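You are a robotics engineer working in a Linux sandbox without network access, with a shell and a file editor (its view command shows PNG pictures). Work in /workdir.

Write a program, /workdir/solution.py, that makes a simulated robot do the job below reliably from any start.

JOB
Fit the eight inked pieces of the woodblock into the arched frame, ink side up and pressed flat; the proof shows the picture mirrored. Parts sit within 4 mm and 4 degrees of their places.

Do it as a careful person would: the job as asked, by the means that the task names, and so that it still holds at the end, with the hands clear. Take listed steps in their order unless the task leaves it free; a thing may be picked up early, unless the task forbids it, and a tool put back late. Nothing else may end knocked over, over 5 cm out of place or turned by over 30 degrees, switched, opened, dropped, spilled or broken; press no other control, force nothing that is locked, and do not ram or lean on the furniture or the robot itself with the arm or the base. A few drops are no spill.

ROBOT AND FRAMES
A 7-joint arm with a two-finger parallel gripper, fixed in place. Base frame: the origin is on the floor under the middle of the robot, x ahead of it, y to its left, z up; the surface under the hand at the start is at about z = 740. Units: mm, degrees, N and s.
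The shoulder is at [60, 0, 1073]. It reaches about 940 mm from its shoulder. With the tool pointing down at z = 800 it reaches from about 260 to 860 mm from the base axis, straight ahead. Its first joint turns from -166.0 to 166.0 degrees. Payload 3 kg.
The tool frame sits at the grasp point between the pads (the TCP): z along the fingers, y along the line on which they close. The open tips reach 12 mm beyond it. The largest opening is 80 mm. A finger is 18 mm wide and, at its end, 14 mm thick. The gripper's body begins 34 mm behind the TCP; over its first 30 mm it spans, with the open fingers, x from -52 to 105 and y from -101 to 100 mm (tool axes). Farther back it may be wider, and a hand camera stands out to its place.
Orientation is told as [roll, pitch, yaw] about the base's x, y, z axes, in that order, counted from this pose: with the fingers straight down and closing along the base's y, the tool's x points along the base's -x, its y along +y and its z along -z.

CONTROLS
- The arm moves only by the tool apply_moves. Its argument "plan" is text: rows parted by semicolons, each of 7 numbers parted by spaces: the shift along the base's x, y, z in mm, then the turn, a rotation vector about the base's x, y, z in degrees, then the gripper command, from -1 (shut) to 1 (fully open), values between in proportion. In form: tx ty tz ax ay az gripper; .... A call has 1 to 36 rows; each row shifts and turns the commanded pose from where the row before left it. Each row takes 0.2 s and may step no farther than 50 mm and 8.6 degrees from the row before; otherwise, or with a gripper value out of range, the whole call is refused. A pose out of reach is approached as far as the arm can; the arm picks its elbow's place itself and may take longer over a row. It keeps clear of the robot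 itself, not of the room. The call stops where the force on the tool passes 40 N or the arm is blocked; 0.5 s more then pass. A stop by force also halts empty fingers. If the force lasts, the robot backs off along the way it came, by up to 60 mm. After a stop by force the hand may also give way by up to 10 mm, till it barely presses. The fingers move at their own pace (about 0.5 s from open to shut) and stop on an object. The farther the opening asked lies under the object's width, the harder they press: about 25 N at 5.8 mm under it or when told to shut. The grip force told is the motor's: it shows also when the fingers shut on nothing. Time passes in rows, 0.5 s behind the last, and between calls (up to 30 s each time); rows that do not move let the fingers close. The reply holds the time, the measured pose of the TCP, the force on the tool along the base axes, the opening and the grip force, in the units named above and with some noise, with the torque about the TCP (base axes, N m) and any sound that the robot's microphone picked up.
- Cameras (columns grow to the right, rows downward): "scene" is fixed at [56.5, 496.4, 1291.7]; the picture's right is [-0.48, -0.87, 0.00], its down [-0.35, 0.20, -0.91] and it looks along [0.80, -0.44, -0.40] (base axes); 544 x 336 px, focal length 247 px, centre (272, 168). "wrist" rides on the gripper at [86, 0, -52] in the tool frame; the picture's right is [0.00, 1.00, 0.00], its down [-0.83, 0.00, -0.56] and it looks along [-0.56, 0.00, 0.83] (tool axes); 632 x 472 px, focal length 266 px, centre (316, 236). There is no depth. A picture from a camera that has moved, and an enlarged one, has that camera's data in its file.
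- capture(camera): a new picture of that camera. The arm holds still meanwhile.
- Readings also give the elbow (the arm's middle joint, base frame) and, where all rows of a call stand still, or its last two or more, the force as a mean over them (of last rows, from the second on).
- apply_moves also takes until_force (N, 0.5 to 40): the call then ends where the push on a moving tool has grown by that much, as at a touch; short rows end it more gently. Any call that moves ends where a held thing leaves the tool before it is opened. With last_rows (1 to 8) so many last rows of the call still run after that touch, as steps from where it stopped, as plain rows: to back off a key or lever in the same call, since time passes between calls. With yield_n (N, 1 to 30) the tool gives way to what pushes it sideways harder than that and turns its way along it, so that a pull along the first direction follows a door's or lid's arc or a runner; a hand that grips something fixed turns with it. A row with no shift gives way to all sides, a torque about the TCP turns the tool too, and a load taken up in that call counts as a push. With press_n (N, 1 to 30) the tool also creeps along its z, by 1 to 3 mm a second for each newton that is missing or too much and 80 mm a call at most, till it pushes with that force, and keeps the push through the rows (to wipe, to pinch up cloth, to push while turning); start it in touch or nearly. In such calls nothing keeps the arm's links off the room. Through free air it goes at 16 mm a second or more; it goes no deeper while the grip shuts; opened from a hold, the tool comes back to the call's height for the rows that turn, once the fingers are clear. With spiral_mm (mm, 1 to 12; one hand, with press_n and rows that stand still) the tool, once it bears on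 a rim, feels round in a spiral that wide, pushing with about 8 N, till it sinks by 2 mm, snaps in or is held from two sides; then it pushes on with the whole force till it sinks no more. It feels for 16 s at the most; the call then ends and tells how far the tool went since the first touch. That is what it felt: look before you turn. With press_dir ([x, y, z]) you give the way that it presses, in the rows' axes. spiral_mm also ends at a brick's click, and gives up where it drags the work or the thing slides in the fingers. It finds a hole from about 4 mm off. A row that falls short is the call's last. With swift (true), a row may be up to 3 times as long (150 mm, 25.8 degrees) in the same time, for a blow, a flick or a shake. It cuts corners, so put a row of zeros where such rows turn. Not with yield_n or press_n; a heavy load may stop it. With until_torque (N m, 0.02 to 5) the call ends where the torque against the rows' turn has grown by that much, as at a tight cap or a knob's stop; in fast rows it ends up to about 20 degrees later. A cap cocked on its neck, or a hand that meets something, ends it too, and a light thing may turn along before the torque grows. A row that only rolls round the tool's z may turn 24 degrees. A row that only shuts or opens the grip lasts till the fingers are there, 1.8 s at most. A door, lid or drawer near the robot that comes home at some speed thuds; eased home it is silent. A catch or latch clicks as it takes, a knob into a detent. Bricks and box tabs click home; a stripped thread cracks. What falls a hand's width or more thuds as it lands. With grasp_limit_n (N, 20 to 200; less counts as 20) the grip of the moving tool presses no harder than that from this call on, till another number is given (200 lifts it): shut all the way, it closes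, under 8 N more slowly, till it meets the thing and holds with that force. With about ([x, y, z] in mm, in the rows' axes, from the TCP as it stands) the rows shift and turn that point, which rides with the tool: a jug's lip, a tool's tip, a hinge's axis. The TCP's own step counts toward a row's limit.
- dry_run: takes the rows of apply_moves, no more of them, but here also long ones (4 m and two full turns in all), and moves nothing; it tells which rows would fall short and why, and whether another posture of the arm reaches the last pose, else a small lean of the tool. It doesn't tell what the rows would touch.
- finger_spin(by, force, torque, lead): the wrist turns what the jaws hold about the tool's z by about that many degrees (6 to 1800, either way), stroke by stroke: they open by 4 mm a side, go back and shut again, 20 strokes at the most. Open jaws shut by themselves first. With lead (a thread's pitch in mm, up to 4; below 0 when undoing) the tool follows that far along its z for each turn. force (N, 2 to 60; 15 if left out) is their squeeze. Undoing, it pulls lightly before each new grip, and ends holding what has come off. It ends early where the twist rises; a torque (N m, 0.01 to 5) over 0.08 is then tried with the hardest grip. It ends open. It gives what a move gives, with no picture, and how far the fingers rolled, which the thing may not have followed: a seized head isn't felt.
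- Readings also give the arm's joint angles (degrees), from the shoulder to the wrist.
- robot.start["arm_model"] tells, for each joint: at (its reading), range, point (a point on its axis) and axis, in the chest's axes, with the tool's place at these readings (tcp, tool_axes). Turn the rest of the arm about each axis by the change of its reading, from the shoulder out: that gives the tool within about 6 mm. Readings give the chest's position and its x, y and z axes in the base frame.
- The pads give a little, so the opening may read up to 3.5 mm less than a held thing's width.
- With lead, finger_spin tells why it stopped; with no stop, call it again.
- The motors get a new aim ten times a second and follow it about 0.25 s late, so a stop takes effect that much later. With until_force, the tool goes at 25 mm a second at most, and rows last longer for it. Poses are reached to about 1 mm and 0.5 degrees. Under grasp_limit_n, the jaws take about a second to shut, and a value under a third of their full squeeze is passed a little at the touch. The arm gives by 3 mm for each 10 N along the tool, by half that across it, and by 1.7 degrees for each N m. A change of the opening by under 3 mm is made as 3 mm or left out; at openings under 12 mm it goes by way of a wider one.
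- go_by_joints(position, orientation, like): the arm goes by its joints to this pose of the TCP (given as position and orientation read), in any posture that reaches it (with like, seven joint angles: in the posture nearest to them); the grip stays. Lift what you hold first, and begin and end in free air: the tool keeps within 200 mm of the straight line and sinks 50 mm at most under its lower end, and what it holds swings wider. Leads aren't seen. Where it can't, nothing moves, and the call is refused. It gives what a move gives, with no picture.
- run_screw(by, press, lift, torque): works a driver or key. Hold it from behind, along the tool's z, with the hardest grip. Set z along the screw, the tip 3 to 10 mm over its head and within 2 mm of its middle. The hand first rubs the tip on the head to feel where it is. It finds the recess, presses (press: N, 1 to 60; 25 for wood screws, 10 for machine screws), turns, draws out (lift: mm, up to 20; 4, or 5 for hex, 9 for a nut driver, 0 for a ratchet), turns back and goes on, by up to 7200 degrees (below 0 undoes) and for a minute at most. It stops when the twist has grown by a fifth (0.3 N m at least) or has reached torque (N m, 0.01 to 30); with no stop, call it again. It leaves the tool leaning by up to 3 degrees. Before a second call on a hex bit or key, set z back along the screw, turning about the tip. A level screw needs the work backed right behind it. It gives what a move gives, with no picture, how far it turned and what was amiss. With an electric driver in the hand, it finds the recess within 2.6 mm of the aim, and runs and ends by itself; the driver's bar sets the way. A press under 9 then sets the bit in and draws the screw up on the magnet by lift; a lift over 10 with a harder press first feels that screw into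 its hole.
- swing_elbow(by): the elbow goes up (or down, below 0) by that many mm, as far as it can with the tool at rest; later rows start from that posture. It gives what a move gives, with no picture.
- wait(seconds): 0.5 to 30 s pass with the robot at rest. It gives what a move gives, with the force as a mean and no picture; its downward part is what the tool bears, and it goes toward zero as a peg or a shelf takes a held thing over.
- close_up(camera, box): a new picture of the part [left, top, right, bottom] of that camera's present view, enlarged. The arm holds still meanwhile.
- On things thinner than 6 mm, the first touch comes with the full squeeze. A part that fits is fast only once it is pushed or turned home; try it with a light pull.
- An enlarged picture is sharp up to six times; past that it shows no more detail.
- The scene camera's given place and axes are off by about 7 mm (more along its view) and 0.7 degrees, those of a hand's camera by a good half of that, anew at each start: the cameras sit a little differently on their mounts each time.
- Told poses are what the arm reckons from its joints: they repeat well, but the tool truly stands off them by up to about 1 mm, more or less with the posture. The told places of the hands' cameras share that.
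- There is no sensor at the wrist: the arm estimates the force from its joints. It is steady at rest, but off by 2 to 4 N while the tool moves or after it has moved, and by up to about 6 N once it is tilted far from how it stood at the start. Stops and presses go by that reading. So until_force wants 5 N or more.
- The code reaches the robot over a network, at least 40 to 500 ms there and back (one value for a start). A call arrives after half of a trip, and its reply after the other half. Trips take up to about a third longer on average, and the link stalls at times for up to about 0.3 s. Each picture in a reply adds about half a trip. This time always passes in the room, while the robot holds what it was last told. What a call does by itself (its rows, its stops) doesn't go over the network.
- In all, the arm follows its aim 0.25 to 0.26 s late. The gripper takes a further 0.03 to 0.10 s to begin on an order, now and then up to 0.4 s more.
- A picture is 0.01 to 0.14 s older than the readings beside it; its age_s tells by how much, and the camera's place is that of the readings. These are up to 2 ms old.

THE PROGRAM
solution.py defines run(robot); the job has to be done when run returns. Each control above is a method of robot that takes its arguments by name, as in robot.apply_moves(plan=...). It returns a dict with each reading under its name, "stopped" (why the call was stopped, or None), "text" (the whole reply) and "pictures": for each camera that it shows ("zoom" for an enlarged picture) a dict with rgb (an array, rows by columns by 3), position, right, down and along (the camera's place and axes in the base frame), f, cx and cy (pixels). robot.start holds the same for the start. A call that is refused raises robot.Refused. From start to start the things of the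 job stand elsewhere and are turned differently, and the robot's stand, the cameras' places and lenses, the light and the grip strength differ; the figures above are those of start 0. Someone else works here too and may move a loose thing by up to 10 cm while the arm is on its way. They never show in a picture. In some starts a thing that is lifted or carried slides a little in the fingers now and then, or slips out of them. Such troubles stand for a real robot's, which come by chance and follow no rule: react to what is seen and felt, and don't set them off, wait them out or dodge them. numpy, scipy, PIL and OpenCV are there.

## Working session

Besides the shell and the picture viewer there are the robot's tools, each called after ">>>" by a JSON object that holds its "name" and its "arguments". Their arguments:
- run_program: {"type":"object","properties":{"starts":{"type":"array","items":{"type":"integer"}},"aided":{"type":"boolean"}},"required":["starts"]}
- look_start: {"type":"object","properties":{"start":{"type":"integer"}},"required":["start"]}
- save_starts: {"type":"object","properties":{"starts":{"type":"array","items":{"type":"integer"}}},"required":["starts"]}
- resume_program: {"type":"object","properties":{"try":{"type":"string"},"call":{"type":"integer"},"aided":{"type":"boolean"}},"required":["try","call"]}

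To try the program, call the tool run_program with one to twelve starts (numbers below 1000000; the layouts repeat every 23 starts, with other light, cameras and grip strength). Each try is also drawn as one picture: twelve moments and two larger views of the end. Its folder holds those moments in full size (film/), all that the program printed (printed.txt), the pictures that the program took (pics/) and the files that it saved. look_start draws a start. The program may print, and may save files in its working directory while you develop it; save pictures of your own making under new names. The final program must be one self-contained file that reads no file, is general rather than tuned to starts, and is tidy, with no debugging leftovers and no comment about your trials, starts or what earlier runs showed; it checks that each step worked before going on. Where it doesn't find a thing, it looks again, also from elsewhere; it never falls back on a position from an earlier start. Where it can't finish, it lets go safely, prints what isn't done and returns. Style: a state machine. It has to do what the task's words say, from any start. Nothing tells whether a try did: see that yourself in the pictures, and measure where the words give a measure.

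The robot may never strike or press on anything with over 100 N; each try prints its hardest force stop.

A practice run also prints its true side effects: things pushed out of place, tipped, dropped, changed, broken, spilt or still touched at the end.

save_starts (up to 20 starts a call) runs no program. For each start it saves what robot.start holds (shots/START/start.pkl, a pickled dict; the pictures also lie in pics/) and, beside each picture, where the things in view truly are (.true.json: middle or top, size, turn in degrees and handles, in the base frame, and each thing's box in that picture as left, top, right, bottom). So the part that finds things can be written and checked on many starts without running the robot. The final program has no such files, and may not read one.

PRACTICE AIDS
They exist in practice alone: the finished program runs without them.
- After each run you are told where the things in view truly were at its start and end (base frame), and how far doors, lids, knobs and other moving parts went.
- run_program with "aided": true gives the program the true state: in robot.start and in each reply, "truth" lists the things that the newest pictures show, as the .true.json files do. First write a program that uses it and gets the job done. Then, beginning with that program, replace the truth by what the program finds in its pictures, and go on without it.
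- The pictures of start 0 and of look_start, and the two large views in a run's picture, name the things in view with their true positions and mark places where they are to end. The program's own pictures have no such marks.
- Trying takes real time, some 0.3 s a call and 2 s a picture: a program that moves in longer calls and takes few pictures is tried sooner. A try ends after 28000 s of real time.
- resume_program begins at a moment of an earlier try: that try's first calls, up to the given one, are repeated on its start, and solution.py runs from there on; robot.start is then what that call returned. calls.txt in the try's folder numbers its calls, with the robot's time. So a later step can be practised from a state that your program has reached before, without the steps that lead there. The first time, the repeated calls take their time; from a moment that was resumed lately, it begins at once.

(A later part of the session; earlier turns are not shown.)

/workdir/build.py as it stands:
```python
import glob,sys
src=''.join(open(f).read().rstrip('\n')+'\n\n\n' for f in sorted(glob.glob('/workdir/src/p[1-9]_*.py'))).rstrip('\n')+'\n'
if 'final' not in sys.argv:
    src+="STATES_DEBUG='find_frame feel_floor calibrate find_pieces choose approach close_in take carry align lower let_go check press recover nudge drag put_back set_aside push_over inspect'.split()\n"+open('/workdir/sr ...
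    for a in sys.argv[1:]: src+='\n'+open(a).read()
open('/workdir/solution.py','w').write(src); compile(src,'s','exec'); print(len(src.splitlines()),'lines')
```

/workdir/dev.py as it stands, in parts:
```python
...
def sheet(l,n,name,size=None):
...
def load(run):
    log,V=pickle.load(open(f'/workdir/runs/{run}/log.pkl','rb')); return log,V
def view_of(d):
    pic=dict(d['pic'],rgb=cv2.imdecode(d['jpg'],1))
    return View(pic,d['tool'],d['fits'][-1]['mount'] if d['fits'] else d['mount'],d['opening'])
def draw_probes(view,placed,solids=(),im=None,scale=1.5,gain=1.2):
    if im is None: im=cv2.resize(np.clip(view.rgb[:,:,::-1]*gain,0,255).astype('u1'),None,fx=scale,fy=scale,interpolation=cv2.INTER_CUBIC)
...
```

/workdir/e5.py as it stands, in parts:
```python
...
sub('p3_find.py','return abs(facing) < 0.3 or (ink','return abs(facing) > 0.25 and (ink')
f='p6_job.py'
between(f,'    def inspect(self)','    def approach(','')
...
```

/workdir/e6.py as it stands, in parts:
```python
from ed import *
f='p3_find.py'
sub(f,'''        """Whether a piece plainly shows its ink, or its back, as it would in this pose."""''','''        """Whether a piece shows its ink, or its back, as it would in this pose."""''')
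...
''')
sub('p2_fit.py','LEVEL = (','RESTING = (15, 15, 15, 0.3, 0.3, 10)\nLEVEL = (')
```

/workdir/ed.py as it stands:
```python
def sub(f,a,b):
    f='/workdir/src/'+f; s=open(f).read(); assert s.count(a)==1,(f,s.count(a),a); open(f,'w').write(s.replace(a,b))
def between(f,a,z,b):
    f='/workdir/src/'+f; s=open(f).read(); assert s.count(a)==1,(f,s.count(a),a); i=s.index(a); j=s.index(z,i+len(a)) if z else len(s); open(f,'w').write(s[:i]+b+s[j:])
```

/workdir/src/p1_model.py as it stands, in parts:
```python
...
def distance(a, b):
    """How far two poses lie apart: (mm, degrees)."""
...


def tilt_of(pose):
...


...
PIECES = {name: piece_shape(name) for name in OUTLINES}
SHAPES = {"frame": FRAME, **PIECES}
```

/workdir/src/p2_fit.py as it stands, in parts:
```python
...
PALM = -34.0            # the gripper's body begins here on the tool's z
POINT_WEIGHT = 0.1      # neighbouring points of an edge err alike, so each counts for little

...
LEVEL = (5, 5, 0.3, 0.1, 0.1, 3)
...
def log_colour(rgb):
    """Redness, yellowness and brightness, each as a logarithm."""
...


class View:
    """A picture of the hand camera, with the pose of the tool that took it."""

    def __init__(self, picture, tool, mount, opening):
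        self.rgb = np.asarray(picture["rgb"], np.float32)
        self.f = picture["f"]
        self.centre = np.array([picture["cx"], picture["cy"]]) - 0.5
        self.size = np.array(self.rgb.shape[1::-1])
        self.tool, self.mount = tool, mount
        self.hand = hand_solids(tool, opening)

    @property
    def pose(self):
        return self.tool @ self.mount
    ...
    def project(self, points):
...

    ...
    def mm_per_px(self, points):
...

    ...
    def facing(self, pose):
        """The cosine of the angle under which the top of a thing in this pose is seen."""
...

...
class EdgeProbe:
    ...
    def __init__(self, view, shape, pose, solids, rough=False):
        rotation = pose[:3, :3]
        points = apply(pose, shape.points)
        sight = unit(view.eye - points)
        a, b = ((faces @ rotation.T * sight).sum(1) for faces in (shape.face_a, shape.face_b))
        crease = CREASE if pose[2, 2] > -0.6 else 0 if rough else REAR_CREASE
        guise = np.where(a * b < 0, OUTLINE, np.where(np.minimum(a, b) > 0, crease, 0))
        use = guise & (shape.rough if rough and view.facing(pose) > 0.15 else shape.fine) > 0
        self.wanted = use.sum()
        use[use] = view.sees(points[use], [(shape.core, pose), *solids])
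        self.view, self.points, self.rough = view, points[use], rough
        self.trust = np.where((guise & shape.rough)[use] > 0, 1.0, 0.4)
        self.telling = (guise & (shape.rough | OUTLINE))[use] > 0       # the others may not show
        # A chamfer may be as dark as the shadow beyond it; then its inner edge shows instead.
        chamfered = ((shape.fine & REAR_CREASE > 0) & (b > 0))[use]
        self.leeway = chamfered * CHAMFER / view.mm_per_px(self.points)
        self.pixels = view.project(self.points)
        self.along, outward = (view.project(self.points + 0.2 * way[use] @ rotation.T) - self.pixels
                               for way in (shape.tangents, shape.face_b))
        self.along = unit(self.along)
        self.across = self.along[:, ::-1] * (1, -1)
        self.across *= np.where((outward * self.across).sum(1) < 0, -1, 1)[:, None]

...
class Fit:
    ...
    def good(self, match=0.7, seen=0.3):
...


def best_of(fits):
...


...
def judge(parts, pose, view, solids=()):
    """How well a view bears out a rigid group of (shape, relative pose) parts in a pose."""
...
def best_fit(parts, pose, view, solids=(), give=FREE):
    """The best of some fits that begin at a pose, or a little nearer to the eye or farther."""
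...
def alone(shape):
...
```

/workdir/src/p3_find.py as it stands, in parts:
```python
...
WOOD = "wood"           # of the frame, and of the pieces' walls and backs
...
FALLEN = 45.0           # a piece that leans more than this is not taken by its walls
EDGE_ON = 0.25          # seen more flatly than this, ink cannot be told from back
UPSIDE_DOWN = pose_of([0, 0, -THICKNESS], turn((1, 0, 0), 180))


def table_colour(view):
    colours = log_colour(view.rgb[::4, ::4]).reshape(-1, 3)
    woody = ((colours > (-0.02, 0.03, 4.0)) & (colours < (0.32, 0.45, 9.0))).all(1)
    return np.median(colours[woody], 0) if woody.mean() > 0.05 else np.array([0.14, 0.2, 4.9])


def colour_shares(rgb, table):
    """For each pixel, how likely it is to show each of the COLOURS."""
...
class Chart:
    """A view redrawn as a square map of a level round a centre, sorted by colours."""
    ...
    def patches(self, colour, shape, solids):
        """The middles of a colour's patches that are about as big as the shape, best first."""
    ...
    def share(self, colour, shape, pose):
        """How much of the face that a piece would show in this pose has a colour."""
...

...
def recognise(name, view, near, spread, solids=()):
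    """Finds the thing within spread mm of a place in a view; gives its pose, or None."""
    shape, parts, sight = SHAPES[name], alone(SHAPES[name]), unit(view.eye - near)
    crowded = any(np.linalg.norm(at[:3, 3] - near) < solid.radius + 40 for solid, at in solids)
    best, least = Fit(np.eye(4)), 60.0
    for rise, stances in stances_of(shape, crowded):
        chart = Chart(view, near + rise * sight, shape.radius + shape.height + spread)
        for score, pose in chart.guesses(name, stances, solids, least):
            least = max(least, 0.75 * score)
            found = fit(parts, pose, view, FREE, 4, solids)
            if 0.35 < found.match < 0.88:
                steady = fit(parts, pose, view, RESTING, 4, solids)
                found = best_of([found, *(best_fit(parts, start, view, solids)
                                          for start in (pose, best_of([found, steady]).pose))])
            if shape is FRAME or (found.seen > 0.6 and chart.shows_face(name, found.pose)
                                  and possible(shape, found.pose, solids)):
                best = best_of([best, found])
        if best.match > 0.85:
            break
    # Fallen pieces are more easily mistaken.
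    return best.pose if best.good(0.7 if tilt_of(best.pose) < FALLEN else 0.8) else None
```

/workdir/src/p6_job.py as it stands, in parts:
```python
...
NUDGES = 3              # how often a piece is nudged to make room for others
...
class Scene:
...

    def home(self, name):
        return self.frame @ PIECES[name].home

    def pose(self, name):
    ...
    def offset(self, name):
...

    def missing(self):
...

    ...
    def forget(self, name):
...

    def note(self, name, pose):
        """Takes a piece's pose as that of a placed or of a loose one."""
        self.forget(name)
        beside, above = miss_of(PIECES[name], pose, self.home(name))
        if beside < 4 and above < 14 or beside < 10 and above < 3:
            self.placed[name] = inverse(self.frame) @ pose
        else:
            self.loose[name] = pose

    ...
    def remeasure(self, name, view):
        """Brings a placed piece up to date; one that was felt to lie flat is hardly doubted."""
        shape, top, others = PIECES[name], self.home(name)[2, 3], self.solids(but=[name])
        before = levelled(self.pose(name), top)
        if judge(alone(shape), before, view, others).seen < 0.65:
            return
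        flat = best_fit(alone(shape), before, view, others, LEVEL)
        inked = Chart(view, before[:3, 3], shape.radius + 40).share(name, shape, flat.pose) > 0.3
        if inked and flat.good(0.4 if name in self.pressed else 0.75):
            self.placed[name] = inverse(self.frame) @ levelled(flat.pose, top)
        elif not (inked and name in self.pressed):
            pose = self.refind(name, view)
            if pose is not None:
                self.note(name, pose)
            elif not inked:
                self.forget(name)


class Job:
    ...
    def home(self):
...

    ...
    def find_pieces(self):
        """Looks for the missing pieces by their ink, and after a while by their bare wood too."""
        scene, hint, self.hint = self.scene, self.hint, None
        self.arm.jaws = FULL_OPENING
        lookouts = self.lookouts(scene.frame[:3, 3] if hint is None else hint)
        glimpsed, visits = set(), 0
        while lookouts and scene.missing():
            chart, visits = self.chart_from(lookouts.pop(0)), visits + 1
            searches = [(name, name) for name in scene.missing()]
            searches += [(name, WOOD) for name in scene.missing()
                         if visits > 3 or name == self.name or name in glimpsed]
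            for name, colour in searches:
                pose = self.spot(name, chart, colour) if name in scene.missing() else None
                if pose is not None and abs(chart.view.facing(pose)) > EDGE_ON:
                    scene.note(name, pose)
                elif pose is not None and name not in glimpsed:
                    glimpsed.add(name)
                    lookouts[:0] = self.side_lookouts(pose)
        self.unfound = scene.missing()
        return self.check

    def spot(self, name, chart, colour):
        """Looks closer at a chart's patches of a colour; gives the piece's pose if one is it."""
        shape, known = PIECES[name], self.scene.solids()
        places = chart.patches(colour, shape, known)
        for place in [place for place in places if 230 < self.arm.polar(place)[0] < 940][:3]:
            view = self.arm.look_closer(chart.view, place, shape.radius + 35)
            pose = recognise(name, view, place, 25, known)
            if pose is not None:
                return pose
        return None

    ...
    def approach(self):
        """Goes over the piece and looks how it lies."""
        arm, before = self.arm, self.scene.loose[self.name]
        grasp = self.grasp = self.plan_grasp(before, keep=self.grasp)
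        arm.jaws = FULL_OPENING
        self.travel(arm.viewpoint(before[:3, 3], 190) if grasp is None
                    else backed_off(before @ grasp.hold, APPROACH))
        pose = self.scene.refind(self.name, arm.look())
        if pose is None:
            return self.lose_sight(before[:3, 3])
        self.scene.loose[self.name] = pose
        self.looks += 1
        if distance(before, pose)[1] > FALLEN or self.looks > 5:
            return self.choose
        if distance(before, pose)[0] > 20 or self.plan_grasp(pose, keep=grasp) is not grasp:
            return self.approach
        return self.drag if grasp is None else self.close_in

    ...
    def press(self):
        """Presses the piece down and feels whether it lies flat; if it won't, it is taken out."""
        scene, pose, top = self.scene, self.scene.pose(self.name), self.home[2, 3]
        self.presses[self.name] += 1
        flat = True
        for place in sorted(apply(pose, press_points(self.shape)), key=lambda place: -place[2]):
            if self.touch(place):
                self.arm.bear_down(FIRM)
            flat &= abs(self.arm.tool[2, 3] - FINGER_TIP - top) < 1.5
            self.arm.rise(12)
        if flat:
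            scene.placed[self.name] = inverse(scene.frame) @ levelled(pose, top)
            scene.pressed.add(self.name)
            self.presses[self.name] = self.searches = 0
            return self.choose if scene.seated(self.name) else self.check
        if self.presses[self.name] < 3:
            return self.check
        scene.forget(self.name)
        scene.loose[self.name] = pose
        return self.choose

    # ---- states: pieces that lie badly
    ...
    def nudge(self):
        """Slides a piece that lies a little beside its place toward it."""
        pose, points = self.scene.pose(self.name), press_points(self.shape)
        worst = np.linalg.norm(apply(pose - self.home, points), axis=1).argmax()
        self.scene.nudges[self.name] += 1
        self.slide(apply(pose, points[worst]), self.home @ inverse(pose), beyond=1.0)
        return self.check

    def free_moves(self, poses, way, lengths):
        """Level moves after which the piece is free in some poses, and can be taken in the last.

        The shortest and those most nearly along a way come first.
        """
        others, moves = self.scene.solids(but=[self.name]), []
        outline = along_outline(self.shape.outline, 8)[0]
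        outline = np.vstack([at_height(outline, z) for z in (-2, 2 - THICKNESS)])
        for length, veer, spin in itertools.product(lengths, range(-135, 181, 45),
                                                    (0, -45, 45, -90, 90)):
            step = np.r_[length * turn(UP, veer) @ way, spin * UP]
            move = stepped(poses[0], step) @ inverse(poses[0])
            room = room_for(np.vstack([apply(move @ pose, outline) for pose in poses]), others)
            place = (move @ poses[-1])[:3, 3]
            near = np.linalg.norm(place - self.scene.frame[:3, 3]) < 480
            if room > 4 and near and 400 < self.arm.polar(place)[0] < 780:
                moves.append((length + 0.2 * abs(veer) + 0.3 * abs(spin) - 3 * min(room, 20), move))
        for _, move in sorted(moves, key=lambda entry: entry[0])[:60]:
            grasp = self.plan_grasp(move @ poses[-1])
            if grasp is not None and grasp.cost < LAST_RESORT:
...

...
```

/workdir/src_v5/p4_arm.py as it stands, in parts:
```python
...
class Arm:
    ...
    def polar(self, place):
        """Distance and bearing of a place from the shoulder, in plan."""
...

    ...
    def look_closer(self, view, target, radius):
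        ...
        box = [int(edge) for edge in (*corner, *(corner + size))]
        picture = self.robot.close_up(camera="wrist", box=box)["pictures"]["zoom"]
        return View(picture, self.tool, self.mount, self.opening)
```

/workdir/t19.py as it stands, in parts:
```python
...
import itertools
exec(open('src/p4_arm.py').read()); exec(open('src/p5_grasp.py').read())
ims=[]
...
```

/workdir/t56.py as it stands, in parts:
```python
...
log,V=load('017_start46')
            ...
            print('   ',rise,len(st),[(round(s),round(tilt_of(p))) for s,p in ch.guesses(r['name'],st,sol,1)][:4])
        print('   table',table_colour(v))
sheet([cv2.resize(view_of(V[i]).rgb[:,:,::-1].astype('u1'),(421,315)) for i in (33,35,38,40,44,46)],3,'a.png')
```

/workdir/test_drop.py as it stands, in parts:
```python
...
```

```bash
cd /workdir && cp -r src src_v6 && cat t32.py t41.py | head -90
```

```text
from dev import *
from multiprocessing import Pool
def one(run):
    log,V=load(run[5:]); out=[]; n=0
    for i,d in enumerate(V):
        for r in d['recs']:
            if r['name']=='frame': continue
            if n>45 and r['name']!='street': continue
            n+=1
            v=view_of(d); p=recognise(r['name'],v,r['near'],r['spread'],[(SHAPES[k],q) for k,q in r['solids']])
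            t=d['truth'].get(r['name']+' piece'); sh=PIECES[r['name']]; c=(sh.outline.min(0)+sh.outline.max(0))/2
            err=lambda p: None if p is None or not t else round(float(np.linalg.norm(apply(p,np.r_[c,-11])-t['centre'])),1)
            o=r['pose']
            if (p is None)!=(o is None) or p is not None and (max(distance(p,o))>4 or (err(p) or 0)>6):
                out.append('%s %d %s %s old %s %s new %s %s'%(run[14:],i,d['state'][0],r['name'],err(o),o is not None and round(tilt_of(o)),err(p),p is not None and round(tilt_of(p))))
    return n,out
if __name__=='__main__':
    with Pool(2) as P:
        for n,o in P.imap(one,sorted(glob.glob('runs/%s_start*'%sys.argv[1]))): print(n,*o,sep='\n')
from dev import *
from multiprocessing import Pool
T=pickle.load(open(sys.argv[1] if len(sys.argv)>1 else 'fallen.pkl','rb'))
def one(j):
    a,name,t,d,sol=T[j]; v=view_of(d); sh=PIECES[name]; c=(sh.outline.min(0)+sh.outline.max(0))/2; sol=[(SHAPES[k],q) for k,q in sol]
    ray=np.array(t['centre'])-v.eye; near=v.eye+ray*(768-v.eye[2])/ray[2]+(5,-4,0)
    p=recognise(name,v,near,25,sol); z='z' if d['pic']['f']>300 else 'n'
    if p is None: return 'none','%d%s %s t%d'%(j,z,name[:4],t['tilt'])
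    e=np.linalg.norm(apply(p,np.r_[c,-11])-t['centre']); dt=tilt_of(p)-t['tilt']
    return 'ok' if abs(dt)<8 and e<12 else 'bad','%d%s %s t%d>%.0f e%.0f m%.2f'%(j,z,name[:4],t['tilt'],tilt_of(p),e,judge(alone(sh),p,v,sol).match)
if __name__=='__main__':
    with Pool(2) as P: R=P.map(one,range(len(T)),1)
    print('ok',sum(k=='ok' for k,_ in R),'of',len(R),'weak',' | '.join(s for k,s in R if k=='ok' and float(s[-4:])<.8))
    for kk in('none','bad'): print(kk,' | '.join(s for k,s in R if k==kk))
```

```bash
cd /workdir && cat > e1.py <<'E'
from ed import *
sub('p3_find.py','''def table_colour(view):
    colours = log_colour(view.rgb[::4, ::4]).reshape(-1, 3)
    woody = ((colours > (-0.02, 0.03, 4.0)) & (colours < (0.32, 0.45, 9.0))).all(1)
    return np.median(colours[woody], 0) if woody.mean() > 0.05 else np.array([0.14, 0.2, 4.9])


''','')
sub('p3_find.py','table_colour(view)','view.table')
sub('p2_fit.py','''class View:
    """A picture of the hand camera, with the pose of the tool that took it."""

    def __init__(self, picture, tool, mount, opening):
        self.rgb = np.asarray(picture["rgb"], np.float32)
''','''def table_colour(rgb):
    colours = log_colour(rgb[::4, ::4]).reshape(-1, 3)
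    woody = ((colours > (-0.02, 0.03, 4.0)) & (colours < (0.32, 0.45, 9.0))).all(1)
    return np.median(colours[woody], 0) if woody.mean() > 0.05 else np.array([0.14, 0.2, 4.9])


class View:
    """A picture of the hand camera, with the pose of the tool that took it."""

    def __init__(self, picture, tool, mount, opening):
        self.rgb = np.asarray(picture["rgb"], np.float32)
        self.table = table_colour(self.rgb)
''')
sub('p4_arm.py','''["pictures"]["zoom"]
        return View(picture, self.tool, self.mount, self.opening)
''','''["pictures"]["zoom"]
        closer = View(picture, self.tool, self.mount, self.opening)
        closer.table = view.table       # it may show too little of the table itself
        return closer
''')
sub('p6_job.py','if beside < 4 and above < 14 or beside < 10 and above < 3:','if beside < 4 and above < 14 or beside < 15 and above < 5:')
sub('p6_job.py','''        flat = best_fit(alone(shape), before, view, others, LEVEL)
''','''        flat = best_fit(alone(shape), before, view, others, LEVEL)
        if not flat.good() and self.offset(name) > 3:
            flat = best_of([flat, best_fit(alone(shape), self.home(name), view, others, LEVEL)])
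''')
sub('p6_job.py','''        if distance(before, pose)[1] > FALLEN or self.looks > 5:
            return self.choose
        if distance''','''        if distance(before, pose)[1] > FALLEN:
            return self.choose
        if self.looks > 5:
            return self.drag
        if distance''')
sub('p6_job.py','''        while lookouts and scene.missing():
''','''        given_up = set(self.unfound) - {self.name}
        while lookouts and set(scene.missing()) - given_up:
''')
E
python e1.py; grep -n -B6 -A4 "approach tree INTERRUPTED" runs/017_start45/trace.txt | cut -c1-260
```

```text
51-[250] recover tree -> find_pieces
52-[274] find_pieces tree -> check #44 #45(low  0.96/0.69 i0.68) #46(day  0.83/0.25) #47(even 0.93/0.68 i0.90) #48(sun 0.90/0.96 i0.73) #49(tree 0.91/0.99 i0.00) #50 #51(step 0.95/0.98 i0.87) #52 #53(day  0.91/0.75 i0.86)
53-[278] check tree -> choose #54(fram 0.97/0.65)(gabl 0.87/0.99 i0.73)(stre 0.89/0.95 i0.68) fr [574.75,66.72,-88.63] off st[0.7,0.4,0.2] ga[0.4,0.3,0.1]
54-[282] approach tree -> close_in #55(tree 0.82/0.99) piece [309.61,-17.23,739.99] tilt 179 r 250 grasp [-0.31,-4.1,-25.64] hd -90 lean 160 roll 0 w 53 c 5.0 tip 80
55-[289] close_in tree -> approach #56(tree 0.95/0.99)
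56-     mv 15 [-30.67,-43.2,9.12] {} -> [328.2, -2.6, 822.7] F [1.1, -0.8, -0.3] w 79.6 stopped in row 2: the arm was blocked (arm near the robot's body); the 
57:approach tree INTERRUPTED stopped in row 2: the arm was blocked (arm near the robot's body); the commanded pose is now the measured one
58-A move ended early: stopped in row 2: the arm was blocked (arm near the robot's body); the commanded pose is now the measured one
59-[292] recover tree -> find_pieces
60-[345] find_pieces tree -> check #57 #58(low  0.98/0.44) #59(even 0.91/0.84 i0.68) #60(sun 0.75/0.71 i0.89) #61(tree 0.98/0.99 i0.00) #62 #63(step 0.94/0.97 i0.72) #64(even 0.98/0.87 i0.90) #65(sun 0.98/0.97 i0.75) #66 #67 #68 #69 #70 #71 #72(low  0.94/0.99 
61-[350] check tree -> choose #75(fram 0.98/0.68)(gabl 0.89/0.99 i0.72)(stre 0.90/0.95 i0.68) fr [574.95,66.05,-88.57] off st[0.7,0.5,0.2] ga[0.2,0.3,0.1]
```

```bash
cd /workdir && cat > e2.py <<'E'
from ed import *
sub('p6_job.py','''    def note(self, name, pose):
''','''    def loosen(self, name):
        """Counts a placed piece as a loose one, so that it is taken out and put in afresh."""
        pose = self.pose(name)
        self.forget(name)
        self.loose[name], self.nudges[name] = pose, 0

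    def note(self, name, pose):
''')
sub('p6_job.py','''        scene.forget(self.name)
        scene.loose[self.name] = pose
        return self.choose
''','''        scene.loosen(self.name)
        return self.choose
''')
sub('p6_job.py','''        """Slides a piece that lies a little beside its place toward it."""
''','''        """Slides a piece that lies beside its place toward it; if it won't go, it is taken out."""
        if self.scene.nudges[self.name] > NUDGES + 1:
            self.scene.loosen(self.name)
            return self.choose
''')
s=open('/workdir/dev.py').read()
s=s.replace('''log,V=pickle.load(open(f'/workdir/runs/{run}/log.pkl','rb')); return log,V''','''log,V=pickle.load(open(f'/workdir/runs/{run}/log.pkl','rb'))
    for d in V:
        if d['pic']['f']<300: w=d['jpg']
        else: d['parent']=w
    return log,V''')
s=s.replace('''    return View(pic,d['tool'],d['fits'][-1]['mount'] if d['fits'] else d['mount'],d['opening'])''','''    v=View(pic,d['tool'],d['fits'][-1]['mount'] if d['fits'] else d['mount'],d['opening'])
    if 'parent' in d: v.table=table_colour(cv2.imdecode(d['parent'],1).astype('f4'))
    return v''')
open('/workdir/dev.py','w').write(s)
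E
python e2.py; sed -i 's/table_colour(v)/v.table/' t56.py; python t56.py | head -9; time python t32.py 017 2>&1 | tail -50
```

```text
33 1282.8 [('gabled house', array([623., -19., 768.]), False)] [621.0, -16.0, 772.0]
    0 1 []
    0 6 []
    0 6 [(1452, 180), (1206, 180), (1196, 90), (1195, 180)]
    15 6 [(1304, 158), (1298, 158), (1294, 158), (1257, 158)]
    33 7 [(1044, 180), (1032, 90), (1032, 90), (1023, 90)]
    20 6 [(1209, 128), (1201, 128), (1135, 128), (1097, 128)]
    20 6 [(197, 52), (193, 52), (187, 52), (179, 52)]
   table [0.18 0.23 5.  ]
22
46
41 60 find_pieces tree old 10.6 90 new 10.6 90
41 63 find_pieces tree old 30.4 48 new 30.4 48
46
43 20 find_pieces evening sky old 1103.4 90 new 1103.4 90
43 110 find_pieces day sky old 4.7 178 new 1.2 179
46
44 103 find_pieces day sky old None False new 596.8 56
46
46
46 32 find_pieces sun old 7.7 0 new 7.7 0
46 33 find_pieces gabled house old None False new 1.3 179
46 35 find_pieces gabled house old None False new 4.2 177
46 38 find_pieces gabled house old None False new 1.3 179
46 40 find_pieces gabled house old None False new 1.7 179
46 44 find_pieces gabled house old None False new 4.5 178
46 46 find_pieces gabled house old None False new 1.6 178
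46 50 find_pieces gabled house old None False new 185.8 37
46 54 find_pieces gabled house old None False new 0.4 179
46 79 find_pieces gabled house old None False new 2.2 179
46 83 find_pieces gabled house old None False new 3.3 178
46 85 find_pieces gabled house old None False new 1.4 179
46 89 find_pieces gabled house old 708.5 90 new 708.4 90
46 91 find_pieces gabled house old 590.5 90 new 590.5 90
46 96 find_pieces gabled house old None False new 0.7 179
35
47 8 find_pieces tree old 6.4 0 new 6.4 0
47 9 find_pieces stepped house old 7.9 11 new 7.9 11
47 13 find_pieces sun old 8.8 15 new 8.8 15
47 26 find_pieces stepped house old 7.7 11 new 7.7 11
47 28 find_pieces sun old 8.6 15 new 8.6 15
47 50 find_pieces tree old 7.0 0 new 7.0 0
47 51 find_pieces stepped house old 9.2 11 new 9.2 11
47 54 find_pieces sun old 9.8 15 new 9.8 15
47 106 find_pieces evening sky old 6.4 0 new 6.4 0
46
48 55 find_pieces stepped house old 3.1 0 new 5.6 4
46
50 71 find_pieces tree old None False new 1.2 179
50 74 find_pieces tree old None False new 0.9 180
50 76 find_pieces tree old None False new 1.3 179
50 78 find_pieces tree old None False new 1.3 179
50 88 find_pieces stepped house old 6.5 13 new 6.5 13
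46
real	7m5.693s
user	12m46.517s
sys	0m0.884s
```

```bash
cd /workdir && cat > t59.py <<'E'
from dev import *
ims=[]
for a in sys.argv[1:]:
    run,i=a.split(':'); run=run.replace('_','_start'); log,V=load(run); d=V[int(i)]; v=view_of(d)
    for r in d['recs']:
        sol=[(SHAPES[k],q) for k,q in r['solids']]
        p=recognise(r['name'],v,r['near'],r['spread'],sol)
        if p is None: continue
        j=judge(alone(PIECES[r['name']]),p,v,sol)
        print(a,r['name'],p[:3,3].round(),round(tilt_of(p)),'m %.2f seen %.2f sup %.2f facing %.2f'%(j.match,j.seen,j.support,v.facing(p)),'ink %.2f wood %.2f'%tuple(Chart(v,p[:3,3],90).share(c,PIECES[r['name']],p) for c in (r['name'],WOOD)))
        ims.append(draw_probes(v,[(PIECES[r['name']],p)],sol,scale=1))
sheet(ims,3,'a.png')
E
python t59.py 017_44:103 017_46:50 017_46:89 017_46:91 017_43:20 017_41:63
```

```text
017_44:103 day sky [634. 139. 782.] 56 m 0.81 seen 0.97 sup 0.81 facing 0.00 ink 0.00 wood 0.35
017_46:50 gabled house [461. -92. 775.] 37 m 0.85 seen 0.97 sup 0.85 facing 0.00 ink 0.00 wood 0.02
017_46:89 gabled house [ 143. -556.  776.] 90 m 0.86 seen 1.00 sup 0.86 facing 0.00 ink 0.00 wood 0.31
017_46:91 gabled house [ 113. -337.  782.] 90 m 0.82 seen 0.74 sup 0.82 facing -0.05 ink 0.00 wood 0.39
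017_43:20 evening sky [-240.  488.  787.] 90 m 0.88 seen 0.70 sup 0.88 facing 0.00 ink 0.00 wood 0.36
017_41:63 tree [ 677. -351.  776.] 48 m 0.81 seen 0.99 sup 0.81 facing 0.00 ink 0.00 wood 0.35
```

View /workdir/v/a.png

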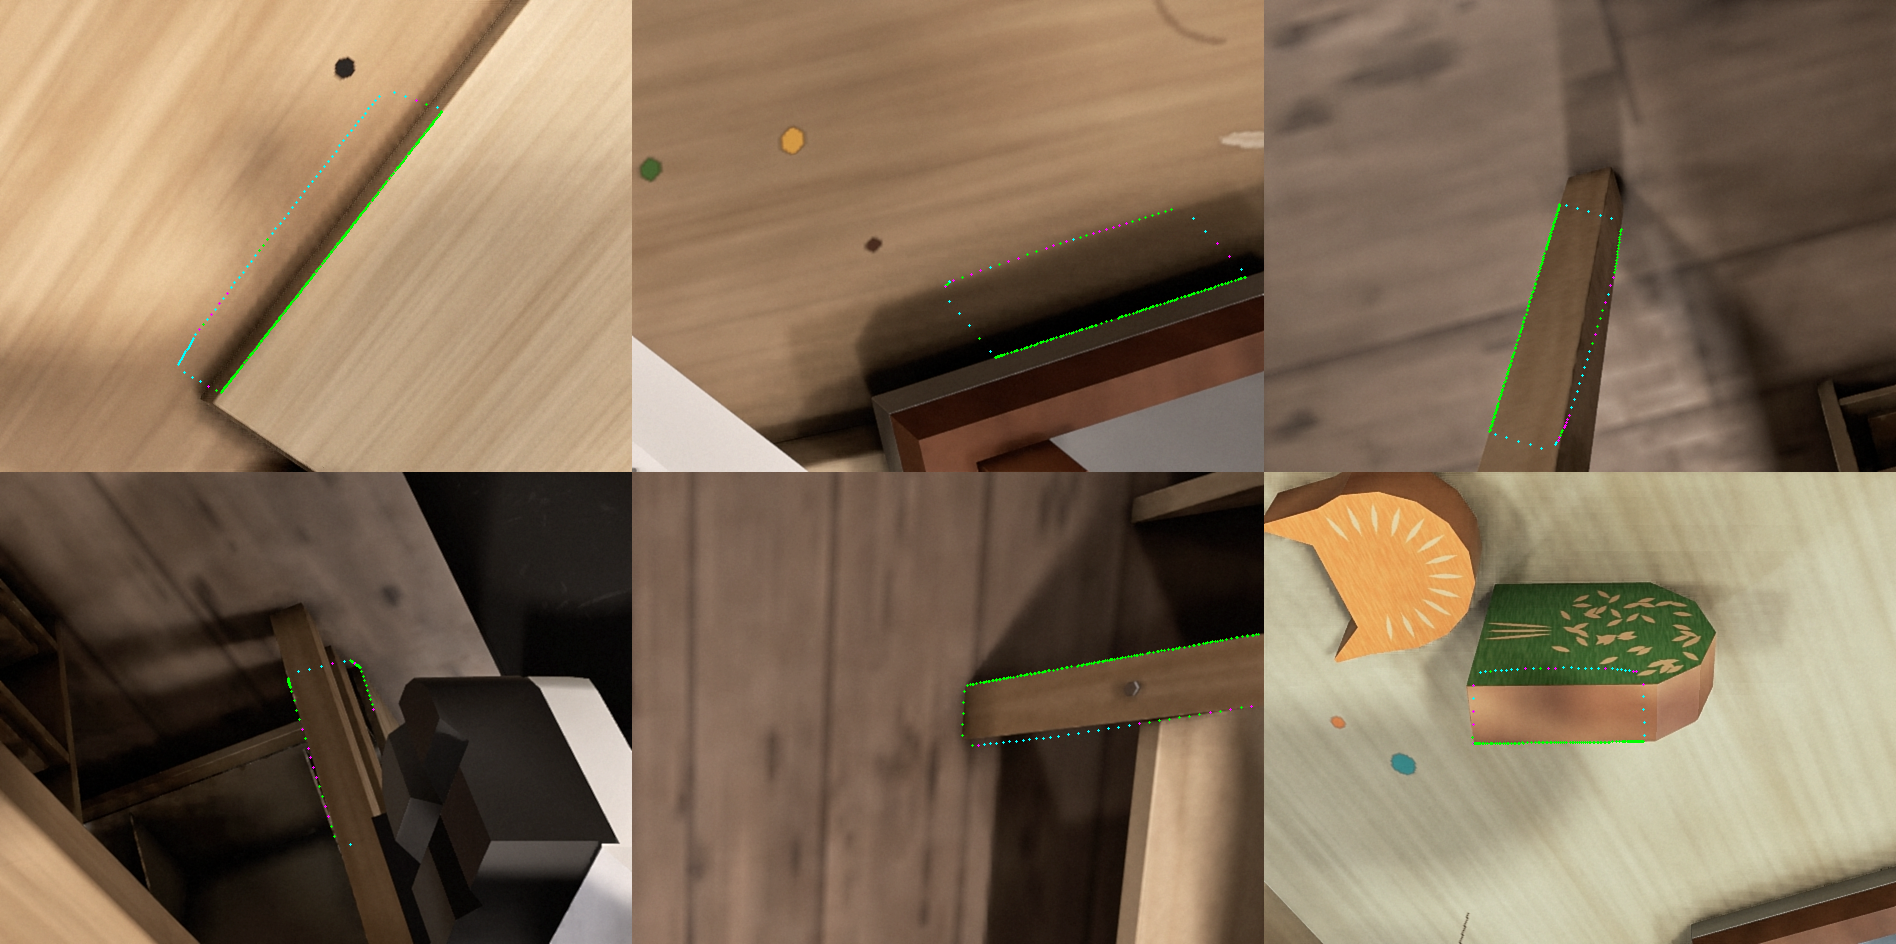

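```bash
cd /workdir && cat > e3.py <<'E'
from ed import *
sub('p2_fit.py','''        self.pixels = view.project(self.points)
        self.along, outward''','''        self.pixels = view.project(self.points)
        if abs(view.facing(pose)) < EDGE_ON:        # points that fall together count once
            cells = self.pixels * view.mm_per_px(pose[:3, 3]) // 4
            self.telling &= np.isin(range(len(cells)), np.unique(cells, True, axis=0)[1])
        self.along, outward''')
sub('p3_find.py','EDGE_ON = 0.25          # seen more flatly than this, ink cannot be told from back\n','')
sub('p2_fit.py','POINT_WEIGHT = 0.1 ','EDGE_ON = 0.25          # seen more flatly than this, ink cannot be told from back\nPOINT_WEIGHT = 0.1 ')
E
python e3.py; python t59.py 017_44:103 017_46:50 017_46:89 017_46:91 017_43:20 017_41:63 2>&1 | tail -8; time python t41.py hard.pkl
```

```text
017_46:50 gabled house [464. -77. 772.] 37 m 0.71 seen 0.93 sup 0.82 facing -0.00 ink 0.00 wood 0.78
ok 42 of 47 weak 
none 6n tree t142 | 10n tree t170
bad 18n tree t180>154 e9 m0.81 | 28n stre t91>84 e18 m0.86 | 29n stre t91>83 e25 m0.88
real	2m37.089s
user	5m7.589s
sys	0m0.264s
```

```bash
cd /workdir && cat > e4.py <<'E'
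from ed import *
sub('p3_find.py','''    # Fallen pieces are more easily mistaken.
    return best.pose if best.good(0.7 if tilt_of(best.pose) < FALLEN else 0.8) else None''','''    # A thing is more easily mistaken where it is fallen or seen edge-on.
    plain = tilt_of(best.pose) < FALLEN and view.facing(best.pose) > EDGE_ON
    return best.pose if best.good(0.7 if plain else 0.8) else None''')
E
python e4.py; python - <<'E'
from dev import *
from multiprocessing import Pool
def one(run):
    log,V=load(run[5:]); m=[]
    for d in V:
        T=d['truth']; fr=[t for k,t in T.items() if 'frame' in k]
        if fr:
            f=np.array(fr[0]['centre'][:2])
            for k,t in T.items():
                if k.endswith(' piece'): c=np.array(t['centre'][:2]); m.append((np.linalg.norm(c-f),np.hypot(c[0]-60,c[1]),abs(np.degrees(np.arctan2(c[1],c[0]-60)))))
    return np.r_[np.max(m,0),np.min(m,0)[1]]
R=np.array([one(r) for r in sorted(glob.glob('runs/01[24567]_start*'))]); print(np.percentile(R,(0,50,90,100),axis=0))
E
```

```text
[[330.12 713.15  33.54 252.72]
 [405.41 777.92  39.23 438.99]
 [421.17 830.76  47.41 477.95]
 [598.   866.45  76.53 493.1 ]]
```

```bash
cd /workdir && cat > e5.py <<'E'
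from ed import *
sub('p6_job.py','''        places = chart.patches(colour, shape, known)
        for place in [place for place in places if 230 < self.arm.polar(place)[0] < 940][:3]:
''','''        places = [place for place in chart.patches(colour, shape, known)
                  if 230 < self.arm.polar(place)[0] < 940 and self.scene.from_frame(place) < 650]
        for place in places[:3]:
''')
sub('p6_job.py','''            near = np.linalg.norm(place - self.scene.frame[:3, 3]) < 480
            if room > 4 and near and 400''','''            if room > 4 and self.scene.from_frame(place) < 480 and 400''')
sub('p6_job.py','''    def home(self, name):
        return self.frame @ PIECES[name].home
''','''    def from_frame(self, place):
        return np.linalg.norm(place - self.frame[:3, 3])

    def home(self, name):
        return self.frame @ PIECES[name].home
''')
E
python e5.py; python build.py test_drop.py
```

```text
1915 lines
```

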